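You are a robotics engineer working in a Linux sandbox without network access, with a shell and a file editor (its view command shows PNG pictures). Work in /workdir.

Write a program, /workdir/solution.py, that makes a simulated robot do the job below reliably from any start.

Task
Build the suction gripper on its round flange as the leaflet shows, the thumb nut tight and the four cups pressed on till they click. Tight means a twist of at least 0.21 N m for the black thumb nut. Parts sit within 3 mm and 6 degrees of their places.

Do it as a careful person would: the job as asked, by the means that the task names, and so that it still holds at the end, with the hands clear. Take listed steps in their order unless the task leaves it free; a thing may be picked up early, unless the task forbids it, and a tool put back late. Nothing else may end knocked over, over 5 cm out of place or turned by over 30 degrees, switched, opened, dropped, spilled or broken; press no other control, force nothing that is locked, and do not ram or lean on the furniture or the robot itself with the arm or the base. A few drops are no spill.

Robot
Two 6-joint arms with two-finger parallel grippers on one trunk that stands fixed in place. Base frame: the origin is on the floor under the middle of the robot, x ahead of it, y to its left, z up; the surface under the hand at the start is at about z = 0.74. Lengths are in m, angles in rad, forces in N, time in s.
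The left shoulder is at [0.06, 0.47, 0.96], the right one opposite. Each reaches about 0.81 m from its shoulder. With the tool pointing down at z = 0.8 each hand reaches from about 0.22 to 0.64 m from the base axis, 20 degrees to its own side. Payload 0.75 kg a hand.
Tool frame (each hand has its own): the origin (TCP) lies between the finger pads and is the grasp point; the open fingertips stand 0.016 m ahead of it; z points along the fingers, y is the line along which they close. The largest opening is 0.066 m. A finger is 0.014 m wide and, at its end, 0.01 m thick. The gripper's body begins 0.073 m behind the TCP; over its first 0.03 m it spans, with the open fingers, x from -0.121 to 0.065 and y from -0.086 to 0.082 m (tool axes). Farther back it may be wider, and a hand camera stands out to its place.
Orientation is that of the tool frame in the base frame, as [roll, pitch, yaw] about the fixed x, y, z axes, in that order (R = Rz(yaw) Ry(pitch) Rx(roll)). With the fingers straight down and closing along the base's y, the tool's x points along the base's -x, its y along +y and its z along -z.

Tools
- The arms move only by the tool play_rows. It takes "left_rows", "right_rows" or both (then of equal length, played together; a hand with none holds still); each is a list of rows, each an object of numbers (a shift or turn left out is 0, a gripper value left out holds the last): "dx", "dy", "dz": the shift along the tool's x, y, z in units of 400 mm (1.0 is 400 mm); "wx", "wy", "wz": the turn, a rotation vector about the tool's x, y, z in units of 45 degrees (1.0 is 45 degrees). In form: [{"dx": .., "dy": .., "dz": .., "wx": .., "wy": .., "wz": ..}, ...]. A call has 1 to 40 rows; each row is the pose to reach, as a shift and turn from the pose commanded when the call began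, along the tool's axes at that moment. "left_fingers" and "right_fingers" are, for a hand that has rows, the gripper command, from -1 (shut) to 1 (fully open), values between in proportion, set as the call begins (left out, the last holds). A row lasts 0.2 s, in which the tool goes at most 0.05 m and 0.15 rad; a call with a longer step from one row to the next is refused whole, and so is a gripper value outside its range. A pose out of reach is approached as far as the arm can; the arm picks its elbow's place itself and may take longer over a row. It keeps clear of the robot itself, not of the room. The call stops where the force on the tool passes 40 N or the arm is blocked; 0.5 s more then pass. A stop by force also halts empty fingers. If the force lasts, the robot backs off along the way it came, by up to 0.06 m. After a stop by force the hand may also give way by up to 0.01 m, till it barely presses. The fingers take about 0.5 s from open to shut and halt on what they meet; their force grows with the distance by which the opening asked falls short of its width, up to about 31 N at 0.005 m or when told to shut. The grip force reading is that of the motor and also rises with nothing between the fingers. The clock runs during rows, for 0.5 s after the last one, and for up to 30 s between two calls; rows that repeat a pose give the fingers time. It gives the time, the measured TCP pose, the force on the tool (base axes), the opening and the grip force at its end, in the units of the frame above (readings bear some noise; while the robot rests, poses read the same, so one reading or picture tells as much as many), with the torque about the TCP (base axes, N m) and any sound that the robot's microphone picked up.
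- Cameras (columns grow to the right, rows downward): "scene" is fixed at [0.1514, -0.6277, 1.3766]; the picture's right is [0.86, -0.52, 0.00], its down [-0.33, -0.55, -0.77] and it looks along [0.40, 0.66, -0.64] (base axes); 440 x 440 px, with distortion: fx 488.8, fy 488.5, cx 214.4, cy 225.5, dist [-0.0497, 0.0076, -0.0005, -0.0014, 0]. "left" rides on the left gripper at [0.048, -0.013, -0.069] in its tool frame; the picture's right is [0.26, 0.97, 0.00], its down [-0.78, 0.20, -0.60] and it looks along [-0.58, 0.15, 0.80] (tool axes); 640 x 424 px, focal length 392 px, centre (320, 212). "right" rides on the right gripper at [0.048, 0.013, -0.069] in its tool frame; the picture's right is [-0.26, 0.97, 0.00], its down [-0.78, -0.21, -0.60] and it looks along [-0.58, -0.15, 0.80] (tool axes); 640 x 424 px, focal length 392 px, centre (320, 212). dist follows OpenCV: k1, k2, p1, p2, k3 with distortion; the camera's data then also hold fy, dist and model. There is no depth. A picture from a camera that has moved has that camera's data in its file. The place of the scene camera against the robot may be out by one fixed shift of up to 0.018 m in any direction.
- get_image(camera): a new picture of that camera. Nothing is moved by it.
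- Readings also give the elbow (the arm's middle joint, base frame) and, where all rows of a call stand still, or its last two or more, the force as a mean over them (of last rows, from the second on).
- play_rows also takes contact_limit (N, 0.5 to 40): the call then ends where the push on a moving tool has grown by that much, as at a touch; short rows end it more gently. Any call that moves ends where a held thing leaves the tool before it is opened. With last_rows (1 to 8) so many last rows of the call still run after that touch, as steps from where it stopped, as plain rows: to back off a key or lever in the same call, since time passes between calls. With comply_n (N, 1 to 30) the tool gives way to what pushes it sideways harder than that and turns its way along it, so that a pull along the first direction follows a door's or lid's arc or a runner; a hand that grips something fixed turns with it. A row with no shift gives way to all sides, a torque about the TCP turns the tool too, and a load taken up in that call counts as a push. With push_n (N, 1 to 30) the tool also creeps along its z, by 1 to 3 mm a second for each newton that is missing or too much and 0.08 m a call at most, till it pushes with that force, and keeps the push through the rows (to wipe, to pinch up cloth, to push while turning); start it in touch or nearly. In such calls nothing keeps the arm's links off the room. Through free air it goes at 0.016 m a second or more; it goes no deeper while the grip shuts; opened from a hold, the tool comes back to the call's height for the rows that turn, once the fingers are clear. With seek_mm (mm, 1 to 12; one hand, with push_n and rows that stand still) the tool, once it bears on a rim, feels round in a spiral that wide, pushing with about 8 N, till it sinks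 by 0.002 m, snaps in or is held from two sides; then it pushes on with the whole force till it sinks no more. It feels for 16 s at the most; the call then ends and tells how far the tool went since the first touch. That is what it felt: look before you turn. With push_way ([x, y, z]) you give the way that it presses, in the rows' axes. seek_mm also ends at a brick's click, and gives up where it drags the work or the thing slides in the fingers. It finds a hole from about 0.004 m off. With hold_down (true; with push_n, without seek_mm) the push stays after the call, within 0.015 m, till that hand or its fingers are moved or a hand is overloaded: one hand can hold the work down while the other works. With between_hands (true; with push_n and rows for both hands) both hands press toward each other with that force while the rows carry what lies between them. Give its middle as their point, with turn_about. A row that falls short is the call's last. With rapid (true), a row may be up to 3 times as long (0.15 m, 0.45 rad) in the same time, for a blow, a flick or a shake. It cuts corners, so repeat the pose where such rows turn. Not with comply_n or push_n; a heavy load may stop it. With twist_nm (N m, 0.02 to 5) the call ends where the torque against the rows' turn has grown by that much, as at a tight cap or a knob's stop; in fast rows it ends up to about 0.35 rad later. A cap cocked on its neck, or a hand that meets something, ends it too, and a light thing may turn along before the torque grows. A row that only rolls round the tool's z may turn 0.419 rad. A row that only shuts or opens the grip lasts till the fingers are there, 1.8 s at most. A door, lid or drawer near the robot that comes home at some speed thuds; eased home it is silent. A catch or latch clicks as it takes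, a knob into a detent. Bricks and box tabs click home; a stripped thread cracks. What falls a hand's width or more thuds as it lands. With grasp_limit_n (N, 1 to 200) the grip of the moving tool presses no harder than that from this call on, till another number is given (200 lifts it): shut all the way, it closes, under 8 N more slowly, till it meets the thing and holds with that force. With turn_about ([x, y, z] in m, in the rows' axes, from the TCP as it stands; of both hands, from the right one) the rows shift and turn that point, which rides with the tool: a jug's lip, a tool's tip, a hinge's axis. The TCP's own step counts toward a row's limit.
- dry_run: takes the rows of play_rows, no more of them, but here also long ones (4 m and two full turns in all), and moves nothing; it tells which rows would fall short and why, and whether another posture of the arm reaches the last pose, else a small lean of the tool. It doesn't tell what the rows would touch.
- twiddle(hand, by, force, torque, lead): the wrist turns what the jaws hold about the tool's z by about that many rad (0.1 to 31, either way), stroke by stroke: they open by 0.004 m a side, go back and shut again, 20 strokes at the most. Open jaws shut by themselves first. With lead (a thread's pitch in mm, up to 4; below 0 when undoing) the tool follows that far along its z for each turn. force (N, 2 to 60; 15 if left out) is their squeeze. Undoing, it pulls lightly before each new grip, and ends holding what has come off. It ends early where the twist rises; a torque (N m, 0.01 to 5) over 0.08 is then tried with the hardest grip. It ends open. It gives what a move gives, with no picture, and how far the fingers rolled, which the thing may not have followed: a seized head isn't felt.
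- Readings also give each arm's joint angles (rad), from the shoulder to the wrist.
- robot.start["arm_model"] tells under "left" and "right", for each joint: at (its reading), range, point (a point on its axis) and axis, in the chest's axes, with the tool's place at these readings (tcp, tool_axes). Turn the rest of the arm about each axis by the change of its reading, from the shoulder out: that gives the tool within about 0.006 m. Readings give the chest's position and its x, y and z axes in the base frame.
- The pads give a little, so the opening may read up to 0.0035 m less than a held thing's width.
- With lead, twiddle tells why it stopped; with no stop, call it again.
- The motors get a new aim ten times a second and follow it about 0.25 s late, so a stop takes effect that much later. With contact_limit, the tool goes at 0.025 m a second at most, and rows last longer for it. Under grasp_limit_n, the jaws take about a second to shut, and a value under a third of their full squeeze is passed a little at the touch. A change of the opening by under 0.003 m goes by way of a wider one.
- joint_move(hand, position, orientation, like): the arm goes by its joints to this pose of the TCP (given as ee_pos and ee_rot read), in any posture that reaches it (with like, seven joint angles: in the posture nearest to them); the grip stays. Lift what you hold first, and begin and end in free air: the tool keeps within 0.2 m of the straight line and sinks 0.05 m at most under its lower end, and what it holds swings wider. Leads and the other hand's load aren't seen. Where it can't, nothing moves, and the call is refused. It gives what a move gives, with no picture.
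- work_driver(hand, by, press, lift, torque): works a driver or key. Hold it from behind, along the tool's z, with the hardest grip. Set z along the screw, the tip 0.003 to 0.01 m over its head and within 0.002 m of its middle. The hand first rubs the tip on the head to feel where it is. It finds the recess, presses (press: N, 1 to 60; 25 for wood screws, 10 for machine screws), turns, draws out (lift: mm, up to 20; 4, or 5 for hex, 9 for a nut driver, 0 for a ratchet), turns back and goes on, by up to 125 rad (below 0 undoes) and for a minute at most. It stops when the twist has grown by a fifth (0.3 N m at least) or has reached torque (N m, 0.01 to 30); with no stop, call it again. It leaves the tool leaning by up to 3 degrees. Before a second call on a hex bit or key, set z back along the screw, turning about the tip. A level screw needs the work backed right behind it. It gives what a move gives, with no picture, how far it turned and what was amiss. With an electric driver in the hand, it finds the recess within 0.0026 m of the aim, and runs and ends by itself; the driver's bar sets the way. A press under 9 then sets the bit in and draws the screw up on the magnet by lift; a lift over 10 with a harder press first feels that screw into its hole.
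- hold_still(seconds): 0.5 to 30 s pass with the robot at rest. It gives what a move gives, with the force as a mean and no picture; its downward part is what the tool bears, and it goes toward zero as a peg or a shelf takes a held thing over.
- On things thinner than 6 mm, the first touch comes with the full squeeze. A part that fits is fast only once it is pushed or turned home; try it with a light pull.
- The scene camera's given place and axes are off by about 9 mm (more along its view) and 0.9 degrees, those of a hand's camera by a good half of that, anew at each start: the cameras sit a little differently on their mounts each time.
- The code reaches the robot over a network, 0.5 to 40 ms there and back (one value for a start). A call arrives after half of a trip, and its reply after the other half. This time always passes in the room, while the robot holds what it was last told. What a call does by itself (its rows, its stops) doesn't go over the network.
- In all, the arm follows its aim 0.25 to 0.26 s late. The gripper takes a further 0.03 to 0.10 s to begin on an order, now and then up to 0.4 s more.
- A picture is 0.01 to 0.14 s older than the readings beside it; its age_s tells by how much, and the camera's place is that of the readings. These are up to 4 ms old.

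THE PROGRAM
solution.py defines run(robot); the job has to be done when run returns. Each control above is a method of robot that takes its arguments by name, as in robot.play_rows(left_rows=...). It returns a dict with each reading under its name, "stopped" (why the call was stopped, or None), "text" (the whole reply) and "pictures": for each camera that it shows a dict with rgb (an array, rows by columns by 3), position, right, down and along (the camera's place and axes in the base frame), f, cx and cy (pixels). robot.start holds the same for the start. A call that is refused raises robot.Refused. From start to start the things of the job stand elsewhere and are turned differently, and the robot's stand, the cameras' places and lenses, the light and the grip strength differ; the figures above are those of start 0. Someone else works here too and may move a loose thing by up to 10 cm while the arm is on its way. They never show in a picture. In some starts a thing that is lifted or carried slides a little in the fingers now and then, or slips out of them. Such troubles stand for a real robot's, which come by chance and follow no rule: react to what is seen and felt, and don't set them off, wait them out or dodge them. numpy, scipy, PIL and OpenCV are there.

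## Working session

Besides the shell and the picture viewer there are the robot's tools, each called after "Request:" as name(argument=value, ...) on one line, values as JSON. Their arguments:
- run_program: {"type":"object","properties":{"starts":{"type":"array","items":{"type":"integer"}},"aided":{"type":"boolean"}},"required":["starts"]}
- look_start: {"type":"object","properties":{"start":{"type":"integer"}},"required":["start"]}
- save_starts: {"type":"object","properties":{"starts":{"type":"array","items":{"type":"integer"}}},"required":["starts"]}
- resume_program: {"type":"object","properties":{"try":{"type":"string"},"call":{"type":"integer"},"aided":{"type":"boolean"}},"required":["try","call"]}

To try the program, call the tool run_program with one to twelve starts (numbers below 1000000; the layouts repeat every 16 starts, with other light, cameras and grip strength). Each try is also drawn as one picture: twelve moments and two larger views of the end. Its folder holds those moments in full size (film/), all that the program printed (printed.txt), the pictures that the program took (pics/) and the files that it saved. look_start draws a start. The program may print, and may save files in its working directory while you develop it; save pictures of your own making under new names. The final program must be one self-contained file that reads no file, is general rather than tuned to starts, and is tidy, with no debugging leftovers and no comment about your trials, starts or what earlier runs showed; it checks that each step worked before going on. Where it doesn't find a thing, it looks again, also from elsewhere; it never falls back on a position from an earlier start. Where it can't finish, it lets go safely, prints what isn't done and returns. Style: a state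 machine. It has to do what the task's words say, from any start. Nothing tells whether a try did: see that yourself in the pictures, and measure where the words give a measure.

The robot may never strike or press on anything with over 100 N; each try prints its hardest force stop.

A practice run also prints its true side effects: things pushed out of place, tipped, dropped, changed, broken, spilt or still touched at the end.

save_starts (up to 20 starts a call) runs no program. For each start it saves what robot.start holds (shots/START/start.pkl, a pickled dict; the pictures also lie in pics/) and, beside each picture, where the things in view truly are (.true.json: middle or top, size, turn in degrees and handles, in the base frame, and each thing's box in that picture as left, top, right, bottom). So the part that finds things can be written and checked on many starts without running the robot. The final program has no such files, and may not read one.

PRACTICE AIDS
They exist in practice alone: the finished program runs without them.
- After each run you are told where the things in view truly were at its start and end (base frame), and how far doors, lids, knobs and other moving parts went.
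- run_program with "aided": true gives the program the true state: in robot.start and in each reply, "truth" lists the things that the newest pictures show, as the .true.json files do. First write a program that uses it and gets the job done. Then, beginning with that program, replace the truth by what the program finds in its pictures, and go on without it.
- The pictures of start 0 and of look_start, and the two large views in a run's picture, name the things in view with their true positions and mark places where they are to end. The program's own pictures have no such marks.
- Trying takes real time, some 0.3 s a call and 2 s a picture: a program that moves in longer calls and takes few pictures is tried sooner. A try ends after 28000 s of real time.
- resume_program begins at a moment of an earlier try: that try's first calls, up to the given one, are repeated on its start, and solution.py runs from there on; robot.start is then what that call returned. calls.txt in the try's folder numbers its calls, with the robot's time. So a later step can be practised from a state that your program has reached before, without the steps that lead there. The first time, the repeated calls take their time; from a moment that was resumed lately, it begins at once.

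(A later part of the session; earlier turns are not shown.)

```bash
cd /workdir; ls -la src dev; wc -l src/*.py
```

```text
dev:
total 215524
drwxr-xr-x 3 agent agent     4096 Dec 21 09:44 .
drwxr-xr-x 8 agent agent     4096 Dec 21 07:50 ..
-rw-r--r-- 1 agent agent      573 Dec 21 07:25 G.pkl
drwxr-xr-x 2 agent agent     4096 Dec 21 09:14 __pycache__
-rw-r--r-- 1 agent agent     4942 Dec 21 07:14 ba.py
-rw-r--r-- 1 agent agent     4522 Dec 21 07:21 ba2.py
-rw-r--r-- 1 agent agent   640875 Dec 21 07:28 ba_004_start0.pkl
-rw-r--r-- 1 agent agent   652515 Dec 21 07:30 ba_004_start2.pkl
-rw-r--r-- 1 agent agent   636935 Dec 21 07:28 ba_004_start4.pkl
-rw-r--r-- 1 agent agent      693 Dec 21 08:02 c1.py
-rw-r--r-- 1 agent agent      456 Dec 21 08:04 c2.py
-rw-r--r-- 1 agent agent     5577 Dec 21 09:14 core.py
-rw-r--r-- 1 agent agent     1338 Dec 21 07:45 cov.py
-rw-r--r-- 1 agent agent      706 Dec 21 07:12 crop.py
-rw-r--r-- 1 agent agent      943 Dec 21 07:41 f1.py
-rw-r--r-- 1 agent agent     1754 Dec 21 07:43 f2.py
-rw-r--r-- 1 agent agent     1076 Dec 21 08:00 fr1.py
-rw-r--r-- 1 agent agent      654 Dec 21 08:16 fr2.py
-rw-r--r-- 1 agent agent      927 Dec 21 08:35 fr3.py
-rw-r--r-- 1 agent agent     1130 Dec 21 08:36 fr4.py
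-rw-r--r-- 1 agent agent     5038 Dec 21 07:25 geo.py
-rw-r--r-- 1 agent agent    97928 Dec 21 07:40 k2.pkl
-rw-r--r-- 1 agent agent     2034 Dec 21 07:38 k2.py
-rw-r--r-- 1 agent agent     1246 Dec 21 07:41 k3.pkl
-rw-r--r-- 1 agent agent     2033 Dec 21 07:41 k3.py
-rw-r--r-- 1 agent agent     1913 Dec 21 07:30 kfit.py
-rw-r--r-- 1 agent agent     1301 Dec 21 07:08 kin0.py
-rw-r--r-- 1 agent agent     2203 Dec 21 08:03 m1.py
-rw-r--r-- 1 agent agent     1173 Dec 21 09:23 maps.py
-rw-r--r-- 1 agent agent      339 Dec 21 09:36 mk.py
-rw-r--r-- 1 agent agent      454 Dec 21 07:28 o0.txt
-rw-r--r-- 1 agent agent     1240 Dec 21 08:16 o1.txt
-rw-r--r-- 1 agent agent     1230 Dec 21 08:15 o2.txt
-rw-r--r-- 1 agent agent      455 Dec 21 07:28 o4.txt
-rw-r--r-- 1 agent agent     1929 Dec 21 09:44 p1.py
-rw-r--r-- 1 agent agent     1625 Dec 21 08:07 s1.py
-rw-r--r-- 1 agent agent      495 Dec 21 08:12 s2.py
-rw-r--r-- 1 agent agent 18204569 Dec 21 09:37 scene1.pkl
-rw-r--r-- 1 agent agent 18204543 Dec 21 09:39 scene16.pkl
-rw-r--r-- 1 agent agent 18204563 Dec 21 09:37 scene19.pkl
-rw-r--r-- 1 agent agent 18204555 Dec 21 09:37 scene21.pkl
-rw-r--r-- 1 agent agent 18204571 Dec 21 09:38 scene22.pkl
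-rw-r--r-- 1 agent agent 18204557 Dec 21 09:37 scene23.pkl
-rw-r--r-- 1 agent agent 18204555 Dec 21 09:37 scene26.pkl
-rw-r--r-- 1 agent agent 18204572 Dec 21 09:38 scene27.pkl
-rw-r--r-- 1 agent agent 18204558 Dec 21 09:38 scene28.pkl
-rw-r--r-- 1 agent agent 18204556 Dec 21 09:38 scene29.pkl
-rw-r--r-- 1 agent agent 18204567 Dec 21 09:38 scene30.pkl
-rw-r--r-- 1 agent agent 18204559 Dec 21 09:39 scene31.pkl
-rw-r--r-- 1 agent agent      981 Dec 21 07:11 sheet.py
-rw-r--r-- 1 agent agent      354 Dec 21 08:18 snaps.py
-rw-r--r-- 1 agent agent      730 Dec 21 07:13 t1.py
-rw-r--r-- 1 agent agent     1170 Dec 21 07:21 t2.py
-rw-r--r-- 1 agent agent     4135 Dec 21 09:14 x1.py
-rw-r--r-- 1 agent agent     3196 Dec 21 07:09 xlib.py

src:
total 88
drwxr-xr-x 2 agent agent  4096 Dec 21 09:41 .
drwxr-xr-x 8 agent agent  4096 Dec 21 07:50 ..
-rw-r--r-- 1 agent agent  4462 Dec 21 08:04 a_math.py
-rw-r--r-- 1 agent agent 10146 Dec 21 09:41 b_shapes.py
-rw-r--r-- 1 agent agent 13041 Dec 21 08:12 c_view.py
-rw-r--r-- 1 agent agent 10400 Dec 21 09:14 f_arm.py
-rw-r--r-- 1 agent agent 15839 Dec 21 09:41 g_scene.py
-rw-r--r-- 1 agent agent 12618 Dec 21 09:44 h_plan.py
  147 src/a_math.py
  207 src/b_shapes.py
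  239 src/c_view.py
  218 src/f_arm.py
  305 src/g_scene.py
  264 src/h_plan.py
 1380 total
```

```bash
cd /workdir; cat src/a_math.py src/b_shapes.py
```

```text
"""Builds the suction gripper: pins, gasket, frame, washer, thumb nut, four cups.

Lengths are in mm and angles in rad; poses are 4x4 matrices in the base frame.
The hand cameras find the parts by fitting their edges. The same fits calibrate
the arms, whose readings are off by several degrees. A state machine (Job) then
mounts one part after the other and checks each by sight and by feel.
"""
import math
from dataclasses import dataclass, field

import cv2
import numpy as np

# ---------------------------------------------------------------- poses

UP = np.array([0.0, 0.0, 1.0])
DOWN = np.diag([-1.0, 1.0, -1.0])   # fingers straight down, camera towards -x
deg = math.radians
norm = np.linalg.norm


def rot_x(a):
    c, s = math.cos(a), math.sin(a)
    return np.array([[1, 0, 0], [0, c, -s], [0, s, c]])


def rot_y(a):
    c, s = math.cos(a), math.sin(a)
    return np.array([[c, 0, s], [0, 1, 0], [-s, 0, c]])


def rot_z(a):
    c, s = math.cos(a), math.sin(a)
    return np.array([[c, -s, 0], [s, c, 0], [0, 0, 1]])


def rot(vector):
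    return cv2.Rodrigues(np.asarray(vector, float))[0]


def rotvec(R):
    v = np.array([R[2, 1] - R[1, 2], R[0, 2] - R[2, 0], R[1, 0] - R[0, 1]]) / 2
    angle = math.atan2(norm(v), (np.trace(R) - 1) / 2)
    if angle > 3:
        return cv2.Rodrigues(np.ascontiguousarray(R))[0].ravel()
    return v / np.sinc(angle / math.pi)


def pose(R=None, p=(0, 0, 0)):
    T = np.eye(4)
    if R is not None:
        T[:3, :3] = R
    T[:3, 3] = p
    return T


def inv(T):
    return pose(T[:3, :3].T, -T[:3, :3].T @ T[:3, 3])


def apply(T, points):
    return np.asarray(points) @ T[:3, :3].T + T[:3, 3]


def shifted(T, by):
    return pose(T[:3, :3], T[:3, 3] + by)


def nudged(T, twist):
    """T shifted by twist[:3] and turned by twist[3:] about its origin, in the outer axes."""
    return pose(rot(twist[3:]) @ T[:3, :3], T[:3, 3] + twist[:3])


def gap(A, B):
    """The twist that nudges A to B."""
    return np.r_[B[:3, 3] - A[:3, 3], rotvec(B[:3, :3] @ A[:3, :3].T)]


def carry(a, b):
    """The matrix that turns a small twist about the point a into the same one about b."""
    A = np.eye(6)
    A[:3, 3:] = -np.cross(np.eye(3), b - a)
    return A


def unit(v):
    return v / (norm(v, axis=-1, keepdims=True) + 1e-12)


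def wrap(a, period=2 * math.pi):
    return (a + period / 2) % period - period / 2


def heading(v):
    return math.atan2(v[1], v[0])


def lean_of(T):
    """The angle between the z of T and the vertical."""
    return math.acos(np.clip(T[2, 2], -1, 1))


def turn_onto(a, b):
    """The least rotation that takes the unit vector a to b."""
    axis = np.cross(a, b)
    if norm(axis) < 1e-9:
        return np.eye(3) if a @ b > 0 else rot(unit(np.cross(a, [0.6, 0.8, 0.0])) * math.pi)
    return rot(unit(axis) * math.atan2(norm(axis), a @ b))


# ---------------------------------------------------------------- kinematics

SHOULDER = {"left": np.array([60.0, 470.0, 960.0]), "right": np.array([60.0, -470.0, 960.0])}
UPPER_ARM = np.array([59.6, 0.0, 300.0])
FOREARM = 300.0
WRIST_TO_TCP = 199.8
JOINT_LOW = np.array([-3.05, -1.81, 0.035, -3.05, -1.83, -3.05])
JOINT_HIGH = np.array([3.05, 1.22, 3.10, 3.05, 2.19, 3.05])


def forward(side, q):
    """The TCP pose for the six joint angles."""
    R = rot_z(q[0]) @ rot_y(q[1])
    p = SHOULDER[side] + R @ UPPER_ARM
    R = R @ rot_y(q[2])
    p = p + R[:, 2] * FOREARM
    R = R @ rot_z(q[3]) @ rot_y(q[4]) @ rot_z(q[5])
    return pose(R, p + R[:, 2] * WRIST_TO_TCP)


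def inverse(side, T):
    """Joint angles with the elbow up and the wrist bent down; a far pose gives a straight arm."""
    w = T[:3, 3] - WRIST_TO_TCP * T[:3, 2] - SHOULDER[side]
    upper, crank = norm(UPPER_ARM), math.atan2(UPPER_ARM[0], UPPER_ARM[2])
    bend = math.acos(np.clip((w @ w - upper ** 2 - FOREARM ** 2) / (2 * upper * FOREARM), -1, 1))
    waist = heading(w)
    shoulder = (math.atan2(math.hypot(w[0], w[1]), w[2]) - crank
                - math.atan2(FOREARM * math.sin(bend), upper + FOREARM * math.cos(bend)))
    M = (rot_z(waist) @ rot_y(shoulder + bend + crank)).T @ T[:3, :3]
    return np.array([waist, shoulder, bend + crank, math.atan2(M[1, 2], M[0, 2]),
                     math.acos(np.clip(M[2, 2], -1, 1)), math.atan2(M[2, 1], -M[2, 0])])


def read_pose(reply, side):
    roll, pitch, yaw = reply[side + "_ee_rot"]
    return pose(rot_z(yaw) @ rot_y(pitch) @ rot_x(roll), np.array(reply[side + "_ee_pos"]) * 1000)


# ---------------------------------------------------------------- shapes


def ring(x, y, z, r, spacing=2.0):
    """Points and tangents of a level circle."""
    n = max(14, int(2 * math.pi * r / spacing))
    a = (np.arange(n) + 0.5) * 2 * math.pi / n
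    return np.c_[x + r * np.cos(a), y + r * np.sin(a), z + 0 * a, -np.sin(a), np.cos(a), 0 * a]


def line(a, b, spacing=2.5):
    """Points and tangents of a straight edge."""
    a, b = np.array(a, float), np.array(b, float)
    n = max(2, int(norm(b - a) / spacing))
    u = (np.arange(n)[:, None] + 0.5) / n
    return np.c_[a + (b - a) * u, np.tile(unit(b - a), (n, 1))]


def outline(x0, x1, y0, y1, z, spacing=2.5):
    c = [(x0, y0, z), (x1, y0, z), (x1, y1, z), (x0, y1, z)]
    return np.vstack([line(c[i - 1], c[i], spacing) for i in range(4)])


def uprights(x0, x1, y0, y1, z0, z1):
    return np.vstack([line((x, y, z0), (x, y, z1)) for x in (x0, x1) for y in (y0, y1)])


class Shape:
    """A solid of boxes (x0, x1, y0, y1, z0, z1) and cones (x, y, r0, r1, z0, z1), and its edges."""

    def __init__(self, edges, boxes=(), cones=(), period=0.0):
        self.edges = np.vstack(edges)
        self.boxes = np.array(boxes, float).reshape(-1, 6)
        self.cones = np.array(cones, float).reshape(-1, 6)
        self.period = period    # the turn after which it looks the same; 0 if it is round
        skins = [np.vstack([outline(*b[:4], z, 5)[:, :3] for z in b[4:]]) for b in self.boxes]
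        skins += [np.vstack([ring(x, y, z0, r0)[:, :3], ring(x, y, z1, r1)[:, :3]])
                  for x, y, r0, r1, z0, z1 in self.cones]
        self.flanks = np.array([(x, y, r0 + (r1 - r0) * (z - z0) / (z1 - z0), z, (r1 - r0) / (z1 - z0))
                                for x, y, r0, r1, z0, z1 in self.cones if z1 - z0 > 4.5
                                for z in np.arange(z0 + 0.8, z1 - 0.5, 1.5)]).reshape(-1, 5).T
        self.skins = skins
        self.skin = np.vstack(skins)
        self.height = self.skin[:, 2].max()
        self.radius = norm(self.skin[:, :2], axis=1).max()
        self.middle = np.array([0, 0, self.height / 2])
        self.size = math.hypot(self.radius, self.height / 2)

    def contours(self, eye):
        """The fixed edges and the silhouette lines of the cones, as seen from the eye."""
        x, y, r, z, slope = self.flanks
        ex, ey = eye[0] - x, eye[1] - y
        cosine = (r + slope * (eye[2] - z)) / (np.hypot(ex, ey) + 1e-9)
        angles = np.arctan2(ey, ex) + np.array([[-1], [1]]) * np.arccos(np.minimum(np.maximum(cosine, -1), 1))
        c, s = np.cos(angles), np.sin(angles)
        flanks = np.stack([x + r * c, y + r * s, z + 0 * c, slope * c, slope * s, 1 + 0 * c], -1)
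        return np.concatenate([self.edges, *flanks[:, np.abs(cosine) < 1]])

    def hides(self, points, eye, skin=0.06):
        """Which points this solid hides from the eye."""
        p = points.T
        d = eye[:, None] - p + 1e-9
        hidden = np.zeros(len(points), bool)
        if len(self.boxes):
            t0, t1 = (self.boxes[:, ::2, None] + skin - p) / d, (self.boxes[:, 1::2, None] - skin - p) / d
            near, far = np.minimum(t0, t1).max(1), np.maximum(t0, t1).min(1)
            hidden |= (np.maximum(near, 0) < np.minimum(far, 1)).any(0)
        if len(self.cones):
            x, y, r0, r1, z0, z1 = self.cones.T[:, :, None]
            t0, t1 = (z0 + skin - p[2]) / d[2], (z1 - skin - p[2]) / d[2]
            near, far = np.maximum(np.minimum(t0, t1), 0), np.minimum(np.maximum(t0, t1), 1)
            slope = (r1 - r0) / (z1 - z0)
            x, y, r, dr = p[0] - x, p[1] - y, r0 - skin + slope * (p[2] - z0), slope * d[2]
            a, b, c = d[0] ** 2 + d[1] ** 2 - dr ** 2, x * d[0] + y * d[1] - r * dr, x * x + y * y - r * r
            t = np.array([near, far, np.minimum(np.maximum(-b / (a + 1e-9), near), far)])
            hidden |= ((near < far) & (((a * t + 2 * b) * t + c).min(0) < 0)).any(0)
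        return hidden

    def distance(self, points, skip=0):
        """Roughly how far the points are from the solid, leaving out its first few boxes."""
        best = np.full(len(points), np.inf)
        for b in self.boxes[skip:]:
            best = np.minimum(best, norm(np.maximum(np.maximum(b[::2] - points, points - b[1::2]), 0), axis=1))
        for x, y, r0, r1, z0, z1 in self.cones:
            z = np.clip(points[:, 2], z0, z1)
            out = np.hypot(points[:, 0] - x, points[:, 1] - y) - r0 - (r1 - r0) * (z - z0) / (z1 - z0)
            best = np.minimum(best, np.hypot(np.maximum(out, 0), points[:, 2] - z))
        return best


HOLE_X = 27.0       # the pins stand this far to either side of the stud
BLOCK_TOP = 42.0
STUD_TOP = 74.0
BARBS = [(x, y) for x in (-55.0, 55.0) for y in (-34.0, 34.0)]
BARB_TOP = 36.0
BOARD_PEGS = [(x, 30.0) for x in (-75.0, -25.0, 25.0, 75.0)]

SHAPES = {
    "flange": Shape(
        [ring(0, 0, 9.6, 51.7, 3.5), outline(-38, 38, -19.9, 19.9, BLOCK_TOP), uprights(-38, 38, -19.9, 19.9, 12, 40)]
        + [ring(x, 0, BLOCK_TOP, 4.2, 1.3) for x in (-HOLE_X, HOLE_X)]
        + [ring(x, y, 11.2, 4.85) for x in (-20, 20) for y in (-36, 36)],
        boxes=[(-38, 38, -19.9, 19.9, 9.6, BLOCK_TOP)],
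        cones=[(0, 0, 51.7, 51.7, 0, 9.6), (0, 0, 3.7, 3.7, BLOCK_TOP, STUD_TOP)], period=math.pi),
    "pin": Shape([ring(0, 0, 29.3, 3.9, 1.2), ring(0, 0, 0.5, 3.9)], cones=[(0, 0, 3.9, 3.9, 0.5, 29.3)]),
    "gasket": Shape(
        [outline(-37.8, 37.8, -16.8, 16.8, 3.9)] + [ring(x, 0, 3.9, 4.75, 1.5) for x in (-HOLE_X, 0, HOLE_X)],
        boxes=[(-37.8, 37.8, -16.8, 16.8, 0, 3.9)], period=math.pi),
    "frame": Shape(
        [line((-45, y, 11.3), (45, y, 11.3)) for y in (-15.9, 15.9)]
        + [line((s * 64.8, -45.7, 11.3), (s * 64.8, 45.7, 11.3)) for s in (-1, 1)]
        + [line((s * 45, t * 16, 11.3), (s * 45, t * 45.7, 11.3)) for s in (-1, 1) for t in (-1, 1)]
        + [line((s * 45, t * 45.7, 11.3), (s * 64.8, t * 45.7, 11.3)) for s in (-1, 1) for t in (-1, 1)]
        + [ring(x, 0, 11.3, 4.5, 1.3) for x in (-HOLE_X, 0, HOLE_X)]
        + [ring(x, y, 35.3, 3.4) for x, y in BARBS],
        boxes=[(-45, 45, -15.9, 15.9, 0, 11.3), (-64.8, -45, -45.7, 45.7, 0, 11.3), (45, 64.8, -45.7, 45.7, 0, 11.3)],
        cones=[c for x, y in BARBS for c in ((x, y, 6.05, 6.05, 17, 24.9), (x, y, 3.4, 3.4, 24.9, 35.3),
                                             (x, y, 7.5, 7.5, 12.6, 17))], period=math.pi),
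    "washer": Shape([ring(0, 0, 4, 12, 1.5), ring(0, 0, 4, 4.1, 1.2)], cones=[(0, 0, 12, 12, 0, 4)]),
    "nut": Shape([ring(0, 0, 15, 15.7), ring(0, 0, 0, 15.7), ring(0, 0, 15, 4, 1.2), ring(0, 0, 0, 4, 1.2)],
                 cones=[(0, 0, 15.7, 15.7, 0, 15)]),
    "cup": Shape([ring(0, 0, 27.4, 16.6), ring(0, 0, 15.5, 14.2), ring(0, 0, 0, 8.35)],
                 cones=[(0, 0, 8.35, 8.35, 0, 12.5), (0, 0, 8.35, 14.2, 12.5, 15.5),
                        (0, 0, 14.2, 7.7, 15.5, 19.3), (0, 0, 7.7, 16.6, 19.3, 27.4)]),
    "board": Shape(
        [outline(-100, 100, -60, 60, 8, 4), outline(-90, -0.2, -45, -21, 17.8, 4), outline(46, 57.7, -52, -15, 17.8, 4)]
        + [ring(x, -33, 17.8, 4.5) for x in (-70, -25)],
        boxes=[(-100, 100, -60, 60, 0, 8), (-90, -0.2, -45, -21, 8, 17.8), (46, 57.7, -52, -15, 8, 17.8)],
        cones=[(x, y, 3.5, 3.5, 8, 17.8) for x, y in BOARD_PEGS], period=2 * math.pi),
    "rest": Shape([outline(-21.9, 21.9, -19.8, 19.8, 13.8), uprights(-21.9, 21.9, -19.8, 19.8, 0, 13.8)],
                  boxes=[(-21.9, 21.9, -19.8, 19.8, 0, 13.8)], period=math.pi),
}


@dataclass
class Kind:
    """How things of one kind show in a picture, and how they may lie."""
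    count: int
    colour: str
    level: float        # the height of the coloured patch
    area: float         # and its size
    tips: tuple = ()    # the angles (degrees) by which one may lie tipped, besides upright
    clear: float = 0.7          # the support beyond which no other pose need be tried
    off_colour: float = 0.3     # what an edge counts that lacks the colour


KINDS = {
    "board": Kind(1, "wood", 8, 24000),
    "flange": Kind(1, "metal", 14, 9500),
    "frame": Kind(1, "blue", 9, 7200, (12, 25, 90, 180), 0.55),
    "gasket": Kind(1, "red", 5, 2500, (15, 30, 45, 65)),
    "cup": Kind(4, "orange", 19, 1050, (70, 180, 35, 110, 145)),
    "rest": Kind(1, "wood", 9, 2200, (), 0.6),
    "nut": Kind(1, "black", 9, 1000, (20, 45, 90), 0.5),
    "washer": Kind(1, "metal", 3, 450, (20, 45, 70)),
    "pin": Kind(2, "metal", 29.5, 55, (90, 65), 0.5, 0.8),
}


@dataclass(eq=False)
class Thing:
    kind: str
    pose: np.ndarray
    tipped: bool = False
    riders: list = field(default_factory=list)      # the parts mounted on it

    @property
    def shape(self):
        return SHAPES[self.kind]

    @property
    def middle(self):
        return apply(self.pose, self.shape.middle)

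    @property
    def skin(self):
        return apply(self.pose, self.shape.skin)

    @property
    def group(self):
        return [self] + self.riders

    def distance(self, points, skip=0):
        return self.shape.distance(apply(inv(self.pose), points), skip)

    def put(self, T):
        """Gives the thing a new pose; its riders go along."""
        motion = T @ inv(self.pose)
        for thing in self.riders:
            thing.pose = motion @ thing.pose
        self.pose = T


# One finger in the tool frame, with y counted from its pad: its corners and its sharpest edges.
TIP = np.array([3.3, 0.0, 16.2])    # the middle between the fingertips
FINGER = np.array([(-1.6, 0, 16.2), (8.3, 0, 16.2), (8.3, 2, 16.2), (-1.6, 2, 16.2), (14.3, 15.3, -14),
                   (-28.4, 7.4, -58), (8.3, 7.4, -58), (23, 34.7, -58), (-28.4, 34.7, -58)])
FINGER_EDGES = np.vstack([line((-2.3, 0.15, 14.2), (-18.29, 4.6, -30), 1.5), line((0, 0, 16.24), (7, 0, 16.24), 0.6),
                          line((8.87, 3.33, 13), (14.25, 15.25, -14), 1.2)])


def both_fingers(points, opening):
    """Points of one finger (with or without tangents), placed on either finger."""
    placed = points.copy()
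    placed[:, 1] += opening / 2
    return placed, placed * np.array([1, -1, 1, 1, -1, 1])[:points.shape[1]]
```

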